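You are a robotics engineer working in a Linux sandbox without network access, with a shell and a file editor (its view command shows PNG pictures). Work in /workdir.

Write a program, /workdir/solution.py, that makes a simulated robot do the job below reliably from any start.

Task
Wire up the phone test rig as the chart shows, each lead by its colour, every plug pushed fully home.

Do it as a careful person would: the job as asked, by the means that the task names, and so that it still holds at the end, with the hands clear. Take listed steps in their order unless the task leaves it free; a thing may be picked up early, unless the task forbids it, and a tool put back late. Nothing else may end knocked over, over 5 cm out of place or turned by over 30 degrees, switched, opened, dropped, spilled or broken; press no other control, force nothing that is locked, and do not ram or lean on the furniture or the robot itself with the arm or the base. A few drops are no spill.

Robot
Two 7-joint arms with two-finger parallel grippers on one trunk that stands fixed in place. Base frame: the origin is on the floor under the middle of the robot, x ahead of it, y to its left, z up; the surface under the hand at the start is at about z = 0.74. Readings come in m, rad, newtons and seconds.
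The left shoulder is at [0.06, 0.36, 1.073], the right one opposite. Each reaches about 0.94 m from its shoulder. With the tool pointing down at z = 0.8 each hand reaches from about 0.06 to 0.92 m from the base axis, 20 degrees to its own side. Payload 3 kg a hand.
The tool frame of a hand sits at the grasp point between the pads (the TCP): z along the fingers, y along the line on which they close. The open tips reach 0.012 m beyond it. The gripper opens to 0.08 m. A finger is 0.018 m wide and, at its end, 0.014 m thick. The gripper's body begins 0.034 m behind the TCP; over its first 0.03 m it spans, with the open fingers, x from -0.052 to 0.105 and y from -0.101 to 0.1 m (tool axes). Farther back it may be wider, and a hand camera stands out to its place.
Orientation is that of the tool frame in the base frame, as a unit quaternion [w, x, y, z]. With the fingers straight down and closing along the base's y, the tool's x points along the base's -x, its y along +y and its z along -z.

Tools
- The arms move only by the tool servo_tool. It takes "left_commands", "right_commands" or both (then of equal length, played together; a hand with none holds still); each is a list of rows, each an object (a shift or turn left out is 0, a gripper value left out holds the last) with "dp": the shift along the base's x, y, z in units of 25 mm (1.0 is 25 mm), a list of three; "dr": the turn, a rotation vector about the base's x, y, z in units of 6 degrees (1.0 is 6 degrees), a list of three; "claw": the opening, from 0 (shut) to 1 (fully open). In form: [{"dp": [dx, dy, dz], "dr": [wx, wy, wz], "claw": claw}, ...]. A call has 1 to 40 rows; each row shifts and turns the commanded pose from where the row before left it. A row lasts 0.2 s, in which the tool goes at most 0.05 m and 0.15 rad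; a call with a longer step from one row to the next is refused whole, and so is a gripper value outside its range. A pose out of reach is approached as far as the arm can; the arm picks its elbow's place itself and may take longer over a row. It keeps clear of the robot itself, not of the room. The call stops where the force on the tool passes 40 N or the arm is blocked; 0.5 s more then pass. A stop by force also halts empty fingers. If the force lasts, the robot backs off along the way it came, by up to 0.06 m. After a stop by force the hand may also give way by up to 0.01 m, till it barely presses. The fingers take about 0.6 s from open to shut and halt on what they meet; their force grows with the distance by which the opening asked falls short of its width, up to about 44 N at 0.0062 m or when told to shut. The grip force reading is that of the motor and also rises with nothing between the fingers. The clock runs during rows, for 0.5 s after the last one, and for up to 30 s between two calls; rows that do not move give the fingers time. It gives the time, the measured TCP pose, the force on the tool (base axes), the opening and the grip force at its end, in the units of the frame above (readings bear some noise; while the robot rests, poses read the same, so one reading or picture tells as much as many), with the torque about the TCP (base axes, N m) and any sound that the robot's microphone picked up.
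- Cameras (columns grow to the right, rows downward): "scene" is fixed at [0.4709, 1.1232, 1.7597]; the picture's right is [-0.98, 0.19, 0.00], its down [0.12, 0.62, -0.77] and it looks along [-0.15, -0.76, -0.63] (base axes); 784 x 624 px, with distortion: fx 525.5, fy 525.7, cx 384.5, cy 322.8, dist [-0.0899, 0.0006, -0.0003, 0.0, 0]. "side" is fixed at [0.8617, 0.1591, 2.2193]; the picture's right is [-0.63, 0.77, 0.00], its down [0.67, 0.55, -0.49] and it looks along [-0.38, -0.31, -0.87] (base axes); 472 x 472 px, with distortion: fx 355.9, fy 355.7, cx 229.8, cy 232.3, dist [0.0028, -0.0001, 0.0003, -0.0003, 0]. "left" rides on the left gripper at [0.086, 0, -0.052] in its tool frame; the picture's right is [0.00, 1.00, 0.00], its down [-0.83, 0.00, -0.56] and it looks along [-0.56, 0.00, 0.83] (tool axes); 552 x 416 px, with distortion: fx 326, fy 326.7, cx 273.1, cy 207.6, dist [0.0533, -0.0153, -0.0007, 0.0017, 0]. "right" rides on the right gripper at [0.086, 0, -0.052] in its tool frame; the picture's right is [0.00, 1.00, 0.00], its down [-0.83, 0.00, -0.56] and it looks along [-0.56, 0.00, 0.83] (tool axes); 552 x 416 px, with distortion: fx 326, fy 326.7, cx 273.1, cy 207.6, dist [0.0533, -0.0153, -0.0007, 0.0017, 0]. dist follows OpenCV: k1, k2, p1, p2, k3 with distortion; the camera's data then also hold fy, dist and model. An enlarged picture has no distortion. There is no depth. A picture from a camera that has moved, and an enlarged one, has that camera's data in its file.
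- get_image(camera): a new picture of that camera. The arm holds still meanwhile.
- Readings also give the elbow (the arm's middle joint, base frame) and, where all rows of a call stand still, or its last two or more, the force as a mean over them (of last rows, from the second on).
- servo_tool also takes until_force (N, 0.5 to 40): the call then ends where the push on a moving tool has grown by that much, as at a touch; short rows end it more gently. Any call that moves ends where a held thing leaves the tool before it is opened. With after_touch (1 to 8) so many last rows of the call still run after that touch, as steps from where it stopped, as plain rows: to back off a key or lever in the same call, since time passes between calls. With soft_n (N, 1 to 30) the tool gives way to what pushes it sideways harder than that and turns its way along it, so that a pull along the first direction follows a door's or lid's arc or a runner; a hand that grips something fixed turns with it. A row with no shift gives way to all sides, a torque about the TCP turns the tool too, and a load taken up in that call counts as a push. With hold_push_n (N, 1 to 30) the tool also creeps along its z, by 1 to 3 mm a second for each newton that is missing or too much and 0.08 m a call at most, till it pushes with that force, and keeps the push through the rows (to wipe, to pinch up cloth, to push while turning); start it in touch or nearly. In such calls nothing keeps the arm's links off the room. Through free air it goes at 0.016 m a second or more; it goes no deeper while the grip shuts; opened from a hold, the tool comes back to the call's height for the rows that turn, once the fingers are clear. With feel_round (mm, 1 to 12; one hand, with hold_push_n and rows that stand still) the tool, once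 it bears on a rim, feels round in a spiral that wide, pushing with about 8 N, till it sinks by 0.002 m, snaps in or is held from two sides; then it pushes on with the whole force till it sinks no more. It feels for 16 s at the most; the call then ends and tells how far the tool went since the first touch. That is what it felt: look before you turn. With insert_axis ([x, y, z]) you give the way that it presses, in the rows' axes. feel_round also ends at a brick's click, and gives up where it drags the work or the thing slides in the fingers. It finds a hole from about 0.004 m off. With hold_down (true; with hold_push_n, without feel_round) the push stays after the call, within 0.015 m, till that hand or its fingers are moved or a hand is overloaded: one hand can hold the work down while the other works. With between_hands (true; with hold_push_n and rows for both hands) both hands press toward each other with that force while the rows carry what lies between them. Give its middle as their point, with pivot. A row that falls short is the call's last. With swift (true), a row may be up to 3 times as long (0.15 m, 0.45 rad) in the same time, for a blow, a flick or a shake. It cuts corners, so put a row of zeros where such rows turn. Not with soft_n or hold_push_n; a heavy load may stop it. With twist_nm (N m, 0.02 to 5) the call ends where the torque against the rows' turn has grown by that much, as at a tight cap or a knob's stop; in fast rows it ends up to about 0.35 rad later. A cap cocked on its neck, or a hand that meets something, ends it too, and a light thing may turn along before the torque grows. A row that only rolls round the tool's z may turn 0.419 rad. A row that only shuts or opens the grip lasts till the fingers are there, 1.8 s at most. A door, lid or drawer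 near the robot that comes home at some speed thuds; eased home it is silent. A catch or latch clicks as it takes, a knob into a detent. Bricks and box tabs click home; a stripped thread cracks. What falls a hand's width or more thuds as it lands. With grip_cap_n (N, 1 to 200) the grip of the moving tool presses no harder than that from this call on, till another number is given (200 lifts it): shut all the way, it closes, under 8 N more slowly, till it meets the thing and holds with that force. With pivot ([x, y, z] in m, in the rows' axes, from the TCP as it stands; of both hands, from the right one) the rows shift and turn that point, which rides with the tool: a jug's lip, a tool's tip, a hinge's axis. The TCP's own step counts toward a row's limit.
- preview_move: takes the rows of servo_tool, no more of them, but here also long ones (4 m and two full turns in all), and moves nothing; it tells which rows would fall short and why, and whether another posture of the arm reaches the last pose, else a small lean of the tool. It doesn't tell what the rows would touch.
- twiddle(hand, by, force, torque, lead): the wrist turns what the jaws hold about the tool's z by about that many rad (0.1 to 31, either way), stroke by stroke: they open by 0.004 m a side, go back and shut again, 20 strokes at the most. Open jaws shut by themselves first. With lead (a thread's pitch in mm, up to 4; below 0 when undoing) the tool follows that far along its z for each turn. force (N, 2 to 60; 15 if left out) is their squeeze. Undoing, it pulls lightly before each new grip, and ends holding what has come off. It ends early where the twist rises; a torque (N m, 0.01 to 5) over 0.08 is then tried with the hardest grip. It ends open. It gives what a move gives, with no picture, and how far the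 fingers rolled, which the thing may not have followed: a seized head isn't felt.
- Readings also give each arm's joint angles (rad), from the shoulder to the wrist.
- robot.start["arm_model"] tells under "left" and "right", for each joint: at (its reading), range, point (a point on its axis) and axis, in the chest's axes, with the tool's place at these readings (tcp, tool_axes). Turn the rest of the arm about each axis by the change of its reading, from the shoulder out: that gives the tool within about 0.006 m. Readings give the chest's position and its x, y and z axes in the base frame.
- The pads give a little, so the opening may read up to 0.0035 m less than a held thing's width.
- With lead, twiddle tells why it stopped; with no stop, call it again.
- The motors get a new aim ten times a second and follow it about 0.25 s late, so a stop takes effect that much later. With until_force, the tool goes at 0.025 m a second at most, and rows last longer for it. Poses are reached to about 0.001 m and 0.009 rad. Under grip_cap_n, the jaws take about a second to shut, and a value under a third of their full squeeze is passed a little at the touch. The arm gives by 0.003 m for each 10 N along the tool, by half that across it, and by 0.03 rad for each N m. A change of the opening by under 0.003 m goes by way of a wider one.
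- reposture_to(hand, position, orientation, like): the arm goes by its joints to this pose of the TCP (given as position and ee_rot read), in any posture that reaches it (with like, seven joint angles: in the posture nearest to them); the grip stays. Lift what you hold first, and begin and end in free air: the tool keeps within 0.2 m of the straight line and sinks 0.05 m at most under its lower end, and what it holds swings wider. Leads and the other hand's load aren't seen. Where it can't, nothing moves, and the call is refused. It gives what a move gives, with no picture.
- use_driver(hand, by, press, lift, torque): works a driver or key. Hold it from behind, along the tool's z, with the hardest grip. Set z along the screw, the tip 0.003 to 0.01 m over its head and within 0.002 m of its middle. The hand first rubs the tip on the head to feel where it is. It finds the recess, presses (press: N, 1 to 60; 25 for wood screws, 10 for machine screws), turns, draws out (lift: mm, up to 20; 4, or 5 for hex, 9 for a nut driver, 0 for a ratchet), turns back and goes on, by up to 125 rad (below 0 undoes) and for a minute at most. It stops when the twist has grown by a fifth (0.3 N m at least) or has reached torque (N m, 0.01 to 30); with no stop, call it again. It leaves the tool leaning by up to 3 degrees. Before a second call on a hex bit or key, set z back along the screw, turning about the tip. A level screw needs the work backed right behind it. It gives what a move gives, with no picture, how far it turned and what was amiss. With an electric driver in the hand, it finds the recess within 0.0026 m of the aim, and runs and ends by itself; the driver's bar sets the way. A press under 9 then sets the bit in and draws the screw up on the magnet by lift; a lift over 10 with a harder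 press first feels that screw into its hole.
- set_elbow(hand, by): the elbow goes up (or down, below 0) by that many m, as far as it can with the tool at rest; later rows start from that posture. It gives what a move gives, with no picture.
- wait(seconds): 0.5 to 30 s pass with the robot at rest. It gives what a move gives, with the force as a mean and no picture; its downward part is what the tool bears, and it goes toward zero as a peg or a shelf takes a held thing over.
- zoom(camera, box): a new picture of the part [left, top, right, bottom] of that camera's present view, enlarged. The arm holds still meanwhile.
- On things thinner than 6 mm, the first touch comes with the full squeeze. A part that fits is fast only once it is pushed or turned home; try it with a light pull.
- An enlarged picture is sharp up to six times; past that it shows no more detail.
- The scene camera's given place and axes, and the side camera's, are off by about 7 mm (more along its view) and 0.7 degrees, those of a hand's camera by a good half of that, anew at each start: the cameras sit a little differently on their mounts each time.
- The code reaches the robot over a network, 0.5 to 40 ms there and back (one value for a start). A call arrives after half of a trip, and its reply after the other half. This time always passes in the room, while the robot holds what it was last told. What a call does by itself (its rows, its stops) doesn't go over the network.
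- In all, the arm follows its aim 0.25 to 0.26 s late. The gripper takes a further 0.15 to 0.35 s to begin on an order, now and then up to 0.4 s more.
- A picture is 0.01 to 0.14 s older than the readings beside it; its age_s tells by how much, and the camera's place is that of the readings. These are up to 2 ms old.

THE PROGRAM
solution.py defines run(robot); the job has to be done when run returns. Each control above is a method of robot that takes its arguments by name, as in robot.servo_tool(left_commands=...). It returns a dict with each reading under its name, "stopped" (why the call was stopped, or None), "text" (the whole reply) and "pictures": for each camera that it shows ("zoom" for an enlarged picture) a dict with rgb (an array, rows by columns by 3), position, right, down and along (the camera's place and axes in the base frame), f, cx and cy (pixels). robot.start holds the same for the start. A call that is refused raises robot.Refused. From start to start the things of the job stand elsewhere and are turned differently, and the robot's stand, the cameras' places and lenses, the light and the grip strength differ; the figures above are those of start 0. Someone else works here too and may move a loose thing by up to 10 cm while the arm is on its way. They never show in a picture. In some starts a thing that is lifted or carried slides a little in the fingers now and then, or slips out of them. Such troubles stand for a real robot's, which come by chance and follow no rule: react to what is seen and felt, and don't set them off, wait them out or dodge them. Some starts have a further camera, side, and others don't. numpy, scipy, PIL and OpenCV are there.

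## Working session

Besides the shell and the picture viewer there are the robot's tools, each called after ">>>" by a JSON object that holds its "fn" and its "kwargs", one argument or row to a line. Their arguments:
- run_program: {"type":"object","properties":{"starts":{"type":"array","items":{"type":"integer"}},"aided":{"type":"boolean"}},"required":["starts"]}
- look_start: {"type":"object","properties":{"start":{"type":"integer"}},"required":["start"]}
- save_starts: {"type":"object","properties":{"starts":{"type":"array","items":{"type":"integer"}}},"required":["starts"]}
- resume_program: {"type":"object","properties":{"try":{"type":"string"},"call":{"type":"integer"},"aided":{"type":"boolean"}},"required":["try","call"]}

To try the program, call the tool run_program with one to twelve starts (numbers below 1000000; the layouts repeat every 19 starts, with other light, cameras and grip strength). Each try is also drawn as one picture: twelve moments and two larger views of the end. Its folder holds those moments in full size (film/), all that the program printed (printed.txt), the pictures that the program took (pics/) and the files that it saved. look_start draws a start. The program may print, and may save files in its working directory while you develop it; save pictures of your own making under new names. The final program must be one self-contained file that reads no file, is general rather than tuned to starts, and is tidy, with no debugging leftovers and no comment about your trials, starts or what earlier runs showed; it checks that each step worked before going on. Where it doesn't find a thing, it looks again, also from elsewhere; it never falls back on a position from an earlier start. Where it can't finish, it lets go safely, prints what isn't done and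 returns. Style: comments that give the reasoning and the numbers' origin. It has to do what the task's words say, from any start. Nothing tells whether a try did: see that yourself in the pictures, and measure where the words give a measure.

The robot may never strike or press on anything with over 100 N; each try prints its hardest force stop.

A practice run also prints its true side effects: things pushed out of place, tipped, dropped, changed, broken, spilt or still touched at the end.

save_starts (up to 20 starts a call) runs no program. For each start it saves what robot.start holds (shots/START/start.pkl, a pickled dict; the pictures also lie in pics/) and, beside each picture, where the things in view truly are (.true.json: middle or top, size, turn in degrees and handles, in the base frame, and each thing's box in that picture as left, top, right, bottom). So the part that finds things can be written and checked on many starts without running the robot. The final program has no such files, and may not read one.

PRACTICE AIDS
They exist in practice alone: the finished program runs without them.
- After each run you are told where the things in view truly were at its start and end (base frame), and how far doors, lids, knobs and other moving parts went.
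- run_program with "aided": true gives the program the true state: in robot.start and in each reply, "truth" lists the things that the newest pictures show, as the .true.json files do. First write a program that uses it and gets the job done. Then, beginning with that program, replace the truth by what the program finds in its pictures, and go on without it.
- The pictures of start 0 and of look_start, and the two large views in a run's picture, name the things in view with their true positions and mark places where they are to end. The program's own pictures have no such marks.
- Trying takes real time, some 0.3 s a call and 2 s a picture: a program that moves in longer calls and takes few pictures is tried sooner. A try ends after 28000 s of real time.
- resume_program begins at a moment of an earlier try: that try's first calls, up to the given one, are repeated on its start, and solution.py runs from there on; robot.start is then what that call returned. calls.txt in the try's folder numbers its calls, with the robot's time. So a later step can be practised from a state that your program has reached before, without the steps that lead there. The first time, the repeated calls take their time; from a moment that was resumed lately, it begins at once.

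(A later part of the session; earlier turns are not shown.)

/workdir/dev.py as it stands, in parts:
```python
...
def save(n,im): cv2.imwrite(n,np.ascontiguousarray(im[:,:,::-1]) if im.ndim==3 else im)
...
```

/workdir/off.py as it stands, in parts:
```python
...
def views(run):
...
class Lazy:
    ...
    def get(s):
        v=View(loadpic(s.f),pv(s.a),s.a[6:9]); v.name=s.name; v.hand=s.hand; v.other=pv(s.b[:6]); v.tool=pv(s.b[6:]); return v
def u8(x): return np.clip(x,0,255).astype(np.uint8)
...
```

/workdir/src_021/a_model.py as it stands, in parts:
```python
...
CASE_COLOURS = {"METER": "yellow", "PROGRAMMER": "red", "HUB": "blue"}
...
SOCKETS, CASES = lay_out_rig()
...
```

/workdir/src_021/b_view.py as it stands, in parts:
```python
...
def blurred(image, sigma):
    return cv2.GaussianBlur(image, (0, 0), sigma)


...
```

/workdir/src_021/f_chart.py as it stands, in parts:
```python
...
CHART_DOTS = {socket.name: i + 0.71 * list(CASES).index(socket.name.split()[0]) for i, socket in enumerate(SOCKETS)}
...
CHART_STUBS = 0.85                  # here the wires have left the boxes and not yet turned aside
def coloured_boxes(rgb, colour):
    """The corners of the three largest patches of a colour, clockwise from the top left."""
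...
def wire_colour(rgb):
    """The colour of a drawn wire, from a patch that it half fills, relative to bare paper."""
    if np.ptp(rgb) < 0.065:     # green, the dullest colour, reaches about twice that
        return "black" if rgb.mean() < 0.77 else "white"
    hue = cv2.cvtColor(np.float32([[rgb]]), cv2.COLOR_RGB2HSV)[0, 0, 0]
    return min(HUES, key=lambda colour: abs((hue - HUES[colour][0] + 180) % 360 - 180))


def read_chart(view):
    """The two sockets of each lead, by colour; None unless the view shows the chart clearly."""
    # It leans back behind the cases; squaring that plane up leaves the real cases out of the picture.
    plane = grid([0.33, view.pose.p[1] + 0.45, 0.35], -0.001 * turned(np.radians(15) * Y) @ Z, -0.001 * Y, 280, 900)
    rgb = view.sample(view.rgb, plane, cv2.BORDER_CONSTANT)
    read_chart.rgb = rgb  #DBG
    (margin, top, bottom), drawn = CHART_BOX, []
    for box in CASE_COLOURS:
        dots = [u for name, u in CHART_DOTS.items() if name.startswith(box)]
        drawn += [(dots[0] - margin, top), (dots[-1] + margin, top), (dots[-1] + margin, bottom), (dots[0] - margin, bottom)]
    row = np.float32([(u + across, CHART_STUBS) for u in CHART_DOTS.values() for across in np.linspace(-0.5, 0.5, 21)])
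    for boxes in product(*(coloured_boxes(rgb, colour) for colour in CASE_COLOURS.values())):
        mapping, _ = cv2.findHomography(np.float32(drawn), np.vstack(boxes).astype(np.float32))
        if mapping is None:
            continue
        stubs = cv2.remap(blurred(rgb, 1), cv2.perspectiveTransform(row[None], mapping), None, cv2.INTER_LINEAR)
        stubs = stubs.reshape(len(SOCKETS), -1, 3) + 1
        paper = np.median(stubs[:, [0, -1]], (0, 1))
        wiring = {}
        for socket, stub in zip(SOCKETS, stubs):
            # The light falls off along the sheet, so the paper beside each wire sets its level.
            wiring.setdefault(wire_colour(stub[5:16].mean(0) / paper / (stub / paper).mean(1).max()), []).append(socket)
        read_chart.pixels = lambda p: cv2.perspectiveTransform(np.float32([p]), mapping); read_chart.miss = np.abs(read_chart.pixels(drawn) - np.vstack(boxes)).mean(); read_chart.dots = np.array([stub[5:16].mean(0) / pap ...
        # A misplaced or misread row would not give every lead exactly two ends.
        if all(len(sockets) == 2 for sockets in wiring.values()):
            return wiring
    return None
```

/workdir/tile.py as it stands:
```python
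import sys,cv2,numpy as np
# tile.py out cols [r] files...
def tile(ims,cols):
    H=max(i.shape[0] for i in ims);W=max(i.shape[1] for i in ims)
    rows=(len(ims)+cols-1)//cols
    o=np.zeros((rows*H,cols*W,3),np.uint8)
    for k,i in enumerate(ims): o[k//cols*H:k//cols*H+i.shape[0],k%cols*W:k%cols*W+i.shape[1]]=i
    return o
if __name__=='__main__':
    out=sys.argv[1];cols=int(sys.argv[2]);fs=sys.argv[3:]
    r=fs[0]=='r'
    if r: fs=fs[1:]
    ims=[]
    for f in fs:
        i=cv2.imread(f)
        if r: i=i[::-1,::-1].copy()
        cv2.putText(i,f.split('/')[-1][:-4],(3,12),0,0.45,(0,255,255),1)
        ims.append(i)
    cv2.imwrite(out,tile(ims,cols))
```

View /workdir/v/a.png

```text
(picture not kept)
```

```bash
cd /workdir; cat src/b_view.py
```

```text
# ---------------------------------------------------------------------------------------------
# Pictures
# ---------------------------------------------------------------------------------------------

def stated_camera_pose(picture):
    axes = np.column_stack([picture[k] for k in ("right", "down", "along")])
    return Pose(picture["position"], Rotation.from_matrix(axes).as_matrix())


class View:
    """A picture, white-balanced, with its camera's pose."""

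    def __init__(self, picture, pose, cast=(1, 1, 1)):
        self.picture, self.pose = picture, pose
        self.rgb = picture["rgb"].astype(np.float32) / np.float32(cast)

    def project(self, points):
        c = (np.asarray(points) - self.pose.p) @ self.pose.r
        depth = np.maximum(c[..., 2], 1e-4)
        # The lens model folds back far outside the picture, so such points are held at its rim.
        x, y = np.clip(c[..., 0] / depth, -1.3, 1.3), np.clip(c[..., 1] / depth, -1.3, 1.3)
        data = self.picture
        k1, k2, p1, p2, k3 = data.get("dist", np.zeros(5))
        rr = x * x + y * y
        gain = 1 + rr * (k1 + rr * (k2 + rr * k3))
        u = x * gain + 2 * p1 * x * y + p2 * (rr + 2 * x * x)
        v = y * gain + 2 * p2 * x * y + p1 * (rr + 2 * y * y)
        return np.stack([data["f"] * u + data["cx"], data.get("fy", data["f"]) * v + data["cy"]], -1)

    def shows(self, points, border=0):
        pixels, size = self.project(points), np.array(self.rgb.shape[1::-1])
        return ((pixels >= border) & (pixels <= size - 1 - border)).all(-1)

    def sample(self, image, points, outside=cv2.BORDER_REPLICATE):
        """The values of `image` (sized like the picture) at a 2-D array of points."""
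        pixels = self.project(points).astype(np.float32)
        return cv2.remap(image, pixels[..., 0], pixels[..., 1], cv2.INTER_LINEAR, borderMode=outside)


def blurred(image, sigma):
    return cv2.GaussianBlur(image, (0, 0), sigma)


def hue_match(rgb, colour):
    """0..1: how fully a pixel is covered by this coloured lead."""
    hue, saturation = HUES[colour]
    hsv = cv2.cvtColor(np.maximum(rgb, 1e-3).astype(np.float32), cv2.COLOR_RGB2HSV)
    off = np.abs((hsv[..., 0] - hue + 180) % 360 - 180)
    # The closest hues are 21 degrees apart; a half-covered pixel has half the saturation.
    return ramp(-off, -14, -8) * ramp(hsv[..., 1] / saturation, 0.25, 0.75) * ramp(hsv[..., 2], 12, 25)


def colour_cast(picture):
    """The tint of the light and the camera, read off the grey that fills most of a bench view."""
    rgb = picture["rgb"].reshape(-1, 3).astype(np.float32) + 1
    grey = rgb[(rgb.min(1) > 0.72 * rgb.max(1)) & (rgb.max(1) > 50) & (rgb.max(1) < 220)]
    return np.median(grey / grey.mean(1, keepdims=True), 0)


def grid(origin, row_step, column_step, rows, columns):
    return (np.asarray(origin) + np.arange(rows)[:, None, None] * row_step
            + np.arange(columns)[None, :, None] * column_step)


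# ---------------------------------------------------------------------------------------------
# Finding the rig, and calibrating the cameras on it
# ---------------------------------------------------------------------------------------------

def rough_rig_place(views):
    """The bench frame to about a centimetre, from the three coloured cases in base-frame views."""
    places = grid([0.5, -0.1, BENCH_Z], 0.006 * X, 0.006 * Y, 75, 140).reshape(-1, 1, 3)
    scores = []
    for box, colour in CASE_COLOURS.items():
        low, high = CASES[box]
        across = np.linspace(low[1] + 0.008, high[1] - 0.008, 9)
        inside = [(x, y, z) for y in across
                  for x, z in ((0.005, high[2]), (0.04, high[2]), (0, 0.008), (0, 0.02))]
        outside = [(x, y, 0) for y in across for x in (-0.008, -0.02)]
        outside += [(0, y, z) for y in (low[1] - 0.008, high[1] + 0.008) for z in (0.02, 0.04, 0.06)]
        best = 0
        for view in views:
            match = hue_match(view.rgb, colour).astype(np.float32)
            on, off = (view.sample(match, places + np.array(points), cv2.BORDER_CONSTANT).mean(1)
                       for points in (inside, outside))
            best = np.maximum(best, on - off)
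        scores.append(best)
    total = np.sum(scores, 0)
    if total.max() < 1.0:       # less than two of the three cases fit
        raise Trouble("the instruments were not found")
    log('rough', places[total.argmax(), 0], np.array(scores)[:, total.argmax()])  #DBG
    return Pose(places[total.argmax(), 0])


FACE_STEP = 0.00025     # metres per pixel of a squared-up front panel


def line_strength(image):
    """Strong on thin lines and on edges alike, as an outline is one or the other by its case."""
    return blurred(np.abs(blurred(image, 1.2) - blurred(image, 3.5)), 1.5)


def socket_template(kind):
    """The two outlines printed round a socket: 15.5 mm across if round, else 21 x 15.5 mm."""
    z, y = np.abs(np.mgrid[-40:41, -52:53]) * FACE_STEP
    inner = KINDS[kind].outline
    if len(inner) == 1:
        gaps = [np.hypot(y, z) - radius for radius in (inner[0], 0.0077)]
    else:
        gaps = [np.maximum(y - a, z - b) for a, b in (inner, (0.0105, 0.0077))]
    return sum(np.exp(-0.5 * (gap / 0.0009) ** 2) for gap in gaps).astype(np.float32)


def peak(score):
    """Row and column of the highest value, to a fraction of a pixel; None if it is at the rim."""
    i, j = np.unravel_index(score.argmax(), score.shape)
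    if not (0 < i < score.shape[0] - 1 and 0 < j < score.shape[1] - 1):
        return None
    return np.array([k + 0.5 * (a - c) / min(a - 2 * b + c, -1e-9)
                     for k, (a, b, c) in ((i, score[i - 1:i + 2, j]), (j, score[i, j - 1:j + 2]))])


def find_sockets(view, reach):
    """(socket, pixel) for the sockets that the view shows within `reach` of where they should be."""
    grey, margin, found = np.log(view.rgb.mean(2) + 20), int(reach / FACE_STEP), []
    for socket in SOCKETS:
        if not view.shows(socket.place, 20) or unit(socket.place - view.pose.p)[0] < 0.45:
            continue
        template = socket_template(socket.kind)
        rows, columns = np.array(template.shape) + 2 * margin
        corner = socket.place + FACE_STEP * (rows // 2 * Z + columns // 2 * Y)
        panel = view.sample(grey, grid(corner, -FACE_STEP * Z, -FACE_STEP * Y, rows, columns))
        score = cv2.matchTemplate(line_strength(panel), template, cv2.TM_CCOEFF_NORMED)
        at = peak(score)
        if at is not None and score.max() > 0.3:
            down, right = (at - margin) * FACE_STEP
            found.append((socket, view.project(socket.place - down * Z - right * Y)))
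    return found


def calibrate(shots, bench):
    """Fit the bench frame and each camera's mounting error to pictures of the sockets.

    `shots` maps each hand to its pictures. Returns the frame, the errors and the mean miss.
    """
    def unpack(v):
        frame = Pose(bench.p + v[:3], turned(v[3] * Z))
        return frame, {hand: Pose(e[:3], turned(e[3:])) for hand, e in zip(shots, v[4:].reshape(-1, 6))}

    views = [(hand, stated_camera_pose(picture), View(picture, None))
             for hand in shots for picture in shots[hand]]

    def place_views(v):
        frame, errors = unpack(v)
        for hand, stated, view in views:
            view.pose = frame.inverse() @ stated @ errors[hand]

    def misses(v):
        place_views(v)
        return np.concatenate([((view.project(places) - pixels) / view.picture["f"]
                                * np.linalg.norm(places - view.pose.p, axis=1)[:, None]).ravel()
                               for view, places, pixels in seen])

    # The data sheet's mounting errors (4 mm, 0.4 degrees) serve as a weak prior.
    spread = np.array([1, 1, 0.002, 0.1] + len(shots) * (3 * [0.004] + 3 * [0.007]))
    v = np.zeros(len(spread))
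    for reach, noise in ((0.014, 0.001), (0.006, 0.0003), (0.003, 0.00015)):
        place_views(v)
        seen = [(view, np.array([s.place for s, _ in found]), np.array([p for _, p in found]))
                for _, _, view in views if (found := find_sockets(view, reach))]
        if len(seen) < 0.7 * len(views):
            raise Trouble("too few sockets were seen to calibrate the cameras")
        fit = least_squares(lambda u: np.r_[misses(u) / noise, u / spread], v, loss="cauchy", x_scale=0.001)
        v = fit.x
        log('calib', [len(s[1]) for s in seen], np.median(np.abs(misses(v))) * 1e3, v * 1e3)  #DBG
    calibrate.fit, calibrate.seen, calibrate.miss = fit, seen, misses(v)  #DBG
    return *unpack(v), np.median(np.abs(misses(v)))
```

```bash
cd /workdir; rm -f v/a.png; cat > t32.py <<'E'
from off import *
truth=dict(zip((0,5,1,2,3,6,4,7,8,11,9,12,10,15,13,16,14,17),[c for c in 'black red yellow green blue pink white purple orange'.split() for _ in 'ab']))
ims=[]
for d in sorted(glob.glob('runs/'+sys.argv[1])):
    for l in views(d[5:]):
        if l.tag!='chart': continue
        read_chart.dots=None; w=read_chart(l.get()); D=read_chart.dots
        if D is None: print(d[5:],'no boxes'); continue
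        p=np.ptp(D,axis=1); neutral=[0,5,10,15]; col=[i for i in range(18) if i not in neutral]
        print(d[5:],bool(w),'miss %.1f'%read_chart.miss,'neutral',p[neutral].max().round(3),'col',p[col].min().round(3),'black',D[[0,5]].mean(1).round(2),'white',D[[10,15]].mean(1).round(2),[(i,truth[i],wire_colour(D[i])) for i in range(18) if truth[i]!=wire_colour(D[i])][:3])
E
python3 t32.py '021_*'; python3 t32.py '015_*' | cut -c1-150
```

```text
021_start39 True miss 0.7 neutral 0.029 col 0.129 black [0.62 0.63] white [0.9  0.92] []
021_start40 True miss 0.6 neutral 0.028 col 0.12 black [0.63 0.64] white [0.91 0.92] []
021_start41 True miss 0.5 neutral 0.028 col 0.13 black [0.62 0.63] white [0.9 0.9] []
021_start42 True miss 0.5 neutral 0.032 col 0.119 black [0.6 0.6] white [0.92 0.89] []
021_start44 True miss 0.4 neutral 0.029 col 0.126 black [0.6 0.6] white [0.91 0.9 ] []
021_start47 True miss 0.4 neutral 0.026 col 0.127 black [0.61 0.61] white [0.93 0.89] []
021_start49 False miss 2.2 neutral 0.023 col 0.012 black [0.66 0.62] white [0.9  0.94] [(16, 'purple', 'white'), (17, 'orange', 'white')]
021_start49 False miss 2.6 neutral 0.063 col 0.088 black [0.67 0.61] white [0.93 0.88] [(16, 'purple', 'blue'), (17, 'orange', 'blue')]
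021_start49 False miss 2.2 neutral 0.025 col 0.025 black [0.68 0.64] white [0.94 0.95] [(16, 'purple', 'white'), (17, 'orange', 'white')]
021_start49 no boxes
021_start49 no boxes
021_start49 True miss 1.8 neutral 0.023 col 0.11 black [0.63 0.63] white [0.91 0.93] []
021_start50 True miss 0.5 neutral 0.026 col 0.136 black [0.6  0.58] white [0.88 0.89] []
021_start51 True miss 0.7 neutral 0.042 col 0.126 black [0.6 0.6] white [0.91 0.92] []
021_start53 True miss 0.7 neutral 0.031 col 0.121 black [0.65 0.63] white [0.89 0.92] []
021_start54 True miss 1.0 neutral 0.023 col 0.085 black [0.73 0.66] white [0.93 0.91] []
021_start56 True miss 0.5 neutral 0.02 col 0.129 black [0.62 0.59] white [0.92 0.89] []
015_start19 True miss 1.0 neutral 0.027 col 0.11 black [0.65 0.63] white [0.94 0.91] []
015_start20 True miss 0.6 neutral 0.032 col 0.149 black [0.59 0.59] white [0.89 0.92] []
015_start24 True miss 0.5 neutral 0.024 col 0.136 black [0.58 0.61] white [0.89 0.89] []
015_start26 True miss 0.6 neutral 0.016 col 0.108 black [0.66 0.59] white [0.93 0.88] []
015_start27 True miss 0.5 neutral 0.032 col 0.14 black [0.59 0.59] white [0.91 0.92] []
015_start28 True miss 0.5 neutral 0.025 col 0.12 black [0.61 0.6 ] white [0.91 0.9 ] []
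015_start29 True miss 1.7 neutral 0.025 col 0.109 black [0.63 0.62] white [0.91 0.94] []
015_start30 True miss 0.6 neutral 0.031 col 0.133 black [0.64 0.63] white [0.9  0.91] []
015_start31 True miss 1.5 neutral 0.022 col 0.116 black [0.62 0.64] white [0.92 0.89] []
015_start33 True miss 0.4 neutral 0.025 col 0.143 black [0.6  0.58] white [0.92 0.91] []
015_start36 True miss 0.6 neutral 0.032 col 0.137 black [0.61 0.58] white [0.87 0.88] []
015_start37 True miss 0.5 neutral 0.031 col 0.128 black [0.63 0.58] white [0.92 0.89] []
```

```bash
cd /workdir; rm -f v/a.png; cat > t33.py <<'E'
from off import *
ims=[]
for run in sys.argv[1:]:
  for l in [l for l in views(run) if l.tag=='chart'][:2]:
    read_chart(l.get()); im=u8(read_chart.rgb).copy(); rgb=read_chart.rgb
    im=cv2.resize(im,None,fx=2,fy=2,interpolation=cv2.INTER_CUBIC)
    for c in CASE_COLOURS.values():
        for b in coloured_boxes(rgb,c): cv2.polylines(im,[(b*2).astype(np.int32)],True,(0,255,0),1)
    P=read_chart.pixels([(u,CHART_STUBS) for u in CHART_DOTS.values()])[0]
    for p in P: cv2.circle(im,tuple(int(v) for v in p*2),2,(255,0,255),1)
    x,y=(P[0]*2).astype(int); ims.append(im[max(y-130,0):max(y-130,0)+190,max(x-50,0):max(x-50,0)+760])
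save('v/a.png',tile(ims,2))
E
python3 t33.py 021_start49 021_start54 015_start29
```

```text
(no output)
```

View /workdir/v/a.png

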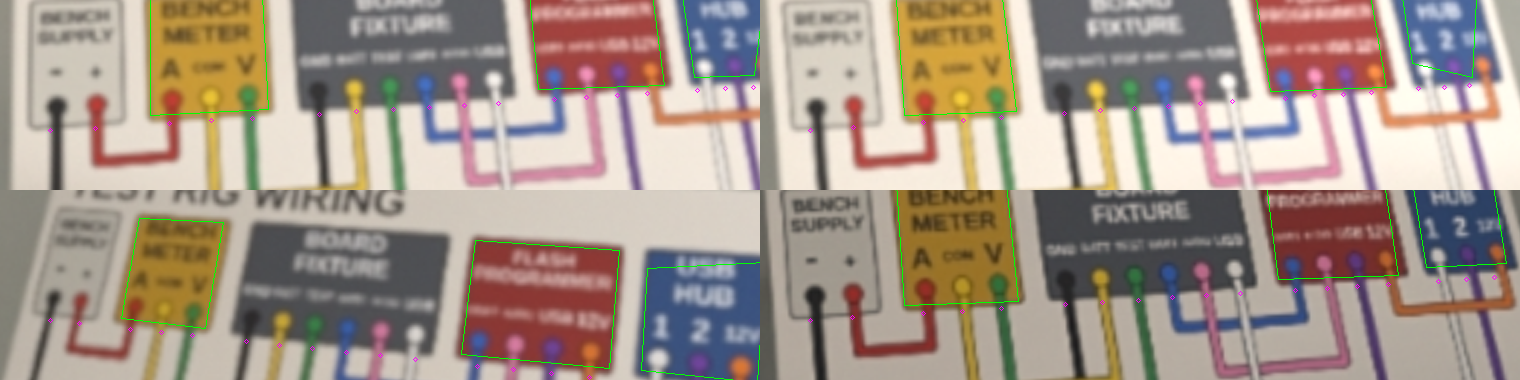

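```bash
cd /workdir; python3 - <<'E'
s=open('src/f_chart.py').read()
s=s.replace('''    for boxes in product(*(coloured_boxes(rgb, colour) for colour in CASE_COLOURS.values())):
        mapping, _ = cv2.findHomography(np.float32(drawn), np.vstack(boxes).astype(np.float32))
''','''    for *boxes, slack in product(*(coloured_boxes(rgb, colour) for colour in CASE_COLOURS.values()), (2, 4, 8)):
        # In a soft picture the lettering eats into a box, so corners may be left out of the fit.
        mapping, _ = cv2.findHomography(np.float32(drawn), np.vstack(boxes).astype(np.float32), cv2.RANSAC, slack)
''')
open('src/f_chart.py','w').write(s)
E
cat > t34.py <<'E'
from off import *
truth={c:[SOCKETS[i].name for i in p] for c,p in dict(black=(0,5),red=(1,2),yellow=(3,6),green=(4,7),blue=(8,11),pink=(9,12),white=(10,15),purple=(13,16),orange=(14,17)).items()}
for blur,gain in ((0,1),(0.7,1),(1.0,1),(0.7,1.25),(0,0.6)):
  out=''
  for d in sorted(glob.glob('runs/015_*')+glob.glob('runs/021_*')):
    for l in views(d[5:]):
        if l.tag!='chart': continue
        v=l.get()
        if blur: v.rgb=blurred(v.rgb,blur)
        v.rgb=np.minimum(v.rgb*gain,255/l.a[6:9]).astype(np.float32)
        w=read_chart(v); out+='-' if not w else 'o' if {c:[s.name for s in p] for c,p in w.items()}==truth else 'X'
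  print(blur,gain,out)
E
python3 t34.py
```

```text
0 1 ooooooooooooooooooooo--oooooo
0.7 1 ooooooooooooooooooooo--oooooo
1.0 1 ooooooooooooooooooo-o--oooo-o
0.7 1.25 ooooooooooooooooooooo--oooooo
0 0.6 ooooooooooooooooooooo--oooooo
```

```bash
cd /workdir && wc -l src/*.py && cat build.py && cat src/a_model.py
```

```text
  152 src/a_model.py
  178 src/b_view.py
  202 src/c_arms.py
  338 src/d_find.py
  183 src/e_grip.py
   58 src/f_chart.py
  571 src/g_job.py
 1682 total
import sys,glob
# build.py [final] [extra files...]
args=sys.argv[1:]; final=args[:1]==['final']
if final: args=args[1:]
files=sorted(glob.glob('src/[a-z]_*.py'))+args
text=''
for f in files:
    text+=open(f).read().rstrip('\n')+'\n\n\n'
text=text.rstrip('\n')+'\n'
if final: text=''.join(l for l in text.splitlines(True) if '#DBG' not in l)
open('solution.py','w').write(text); compile(text,'solution.py','exec'); print(len(text.splitlines()),'lines')
"""Wire up the phone test rig as its chart shows.

The two hand cameras are first calibrated on the rig's own sockets. Then, plug by plug: one hand
finds the plug from above and picks it up, the other hand's camera measures from the side how it
sits in the fingers, and the plug is felt into its socket until it snaps home.

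Places are in the bench frame (metres): the origin lies on the bench under the leftmost socket, x
points into the instruments, y to the left and z up. Loose plugs therefore have x < 0.
"""
from collections import Counter, namedtuple
from contextlib import suppress
from itertools import accumulate, product

import cv2
import numpy as np
from scipy.optimize import least_squares
from scipy.spatial.transform import Rotation
import pickle  #DBG
LOG = []  #DBG
def log(*a):  #DBG
    if not LOG: LOG.append(open('log.txt', 'w'))  #DBG
    print(*[np.round(v, 4).tolist() if isinstance(v, (np.ndarray, float)) else v for v in a], file=LOG[0], flush=True)  #DBG

# ---------------------------------------------------------------------------------------------
# The equipment. Sizes are the parts' own, measured in calibrated close-up pictures.
# ---------------------------------------------------------------------------------------------

BENCH_Z = 0.74          # the bench top in the base frame, as the robot's data sheet gives it
SOCKET_PITCH = 0.038
SOCKET_Z = 0.036
BOX_MARGIN = 0.025      # a case reaches this far beyond its outer sockets
BOX_DEPTH = 0.15

# Name, height, distance from the previous socket to its first one, and its sockets.
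INSTRUMENTS = [
    ("SUPPLY", 0.102, 0.0, [("-", "banana"), ("+", "banana")]),
    ("METER", 0.093, 0.073, [("A", "banana"), ("COM", "banana"), ("V", "banana")]),
    ("FIXTURE", 0.070, 0.072, [("GND", "banana"), ("BATT", "banana"), ("TEST", "banana"),
                               ("UART", "uart"), ("AUDIO", "audio"), ("USB", "usb-c")]),
    ("PROGRAMMER", 0.070, 0.068, [("UART", "uart"), ("AUDIO", "audio"), ("USB", "usb-c"),
                                  ("12V", "barrel")]),
    ("HUB", 0.070, 0.065, [("1", "usb-a"), ("2", "usb-a"), ("12V", "barrel")]),
]

# Width and height of the moulded body, length of the metal tip, and the half sizes of the inner
# outline printed round the socket (one number for a circle).
Kind = namedtuple("Kind", "width height tip outline")
KINDS = {
    "banana": Kind(0.011, 0.011, 0.016, (0.0029,)),
    "audio": Kind(0.010, 0.010, 0.014, (0.0027,)),
    "barrel": Kind(0.011, 0.011, 0.0095, (0.0037,)),
    "uart": Kind(0.015, 0.012, 0.013, (0.0068, 0.005)),
    "usb-c": Kind(0.012, 0.007, 0.0065, (0.0052, 0.0024)),
    "usb-a": Kind(0.016, 0.008, 0.010, (0.007, 0.0032)),
}
BODY_LENGTH = 0.028     # of every plug
BOOT_LENGTH = 0.009     # the tapered strain relief behind the body
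CABLE_LENGTH = 0.40

# Hue (degrees) and saturation of the coloured leads once the grey bench is balanced to neutral.
HUES = {"pink": (337, 0.40), "red": (2, 0.62), "orange": (23, 0.70), "yellow": (45, 0.70),
        "green": (132, 0.52), "blue": (220, 0.65), "purple": (268, 0.48)}
COLOURS = list(HUES) + ["black", "white"]
CASE_COLOURS = {"METER": "yellow", "PROGRAMMER": "red", "HUB": "blue"}

Socket = namedtuple("Socket", "name kind place")


def lay_out_rig():
    """The sockets from left to right, and each instrument's case as (low corner, high corner)."""
    sockets, cases, y = [], {}, 0.0
    for box, height, gap, ports in INSTRUMENTS:
        first = y - gap
        for i, (label, kind) in enumerate(ports):
            y = first - i * SOCKET_PITCH
            sockets.append(Socket(f"{box} {label}", kind, np.array([0.0, y, SOCKET_Z])))
        cases[box] = (np.array([0.0, y - BOX_MARGIN, 0.0]),
                      np.array([BOX_DEPTH, first + BOX_MARGIN, height]))
    return sockets, cases


SOCKETS, CASES = lay_out_rig()
X, Y, Z = np.eye(3)


class Trouble(Exception):
    """A step did not work; the message says what was seen or felt."""


class Blocked(Trouble):
    """A lead cannot be reached for now without disturbing others."""


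# ---------------------------------------------------------------------------------------------
# Poses
# ---------------------------------------------------------------------------------------------

class Pose:
    """A rigid placement: position p and rotation matrix r."""

    def __init__(self, p=(0, 0, 0), r=np.eye(3)):
        self.p, self.r = np.array(p, float), np.array(r, float)

    def __matmul__(self, other):
        return Pose(self.apply(other.p), self.r @ other.r)

    def apply(self, points):
        return np.asarray(points) @ self.r.T + self.p

    def inverse(self):
        return Pose(-self.r.T @ self.p, self.r.T)

    def shifted(self, by):
        return Pose(self.p + by, self.r)

    def turn_to(self, other):
        return Rotation.from_matrix(other.r @ self.r.T).as_rotvec()

    def toward(self, other, share):
        return Pose(self.p + share * (other.p - self.p), turned(share * self.turn_to(other)) @ self.r)

    @property
    def heading(self):
        return np.arctan2(self.r[1, 0], self.r[0, 0])


def turned(rotation_vector):
    return Rotation.from_rotvec(rotation_vector).as_matrix()


def unit(v):
    return v / np.linalg.norm(v, axis=-1, keepdims=True)


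def wrap(angle):
    return (angle + np.pi) % (2 * np.pi) - np.pi


def camera_behind(heading, tilt):
    """Fingers down but for `tilt` toward `heading`; the camera trails and looks that way."""
    return turned(heading * Z) @ turned(-tilt * Y) @ np.diag([-1.0, 1.0, -1.0])


def camera_ahead(heading, tilt):
    """The same with the hand turned round, so that the tilt lifts the camera over the cases."""
    return camera_behind(heading + np.pi, -tilt)


def ramp(value, low, high):
    return np.clip((value - low) / (high - low), 0, 1)
```

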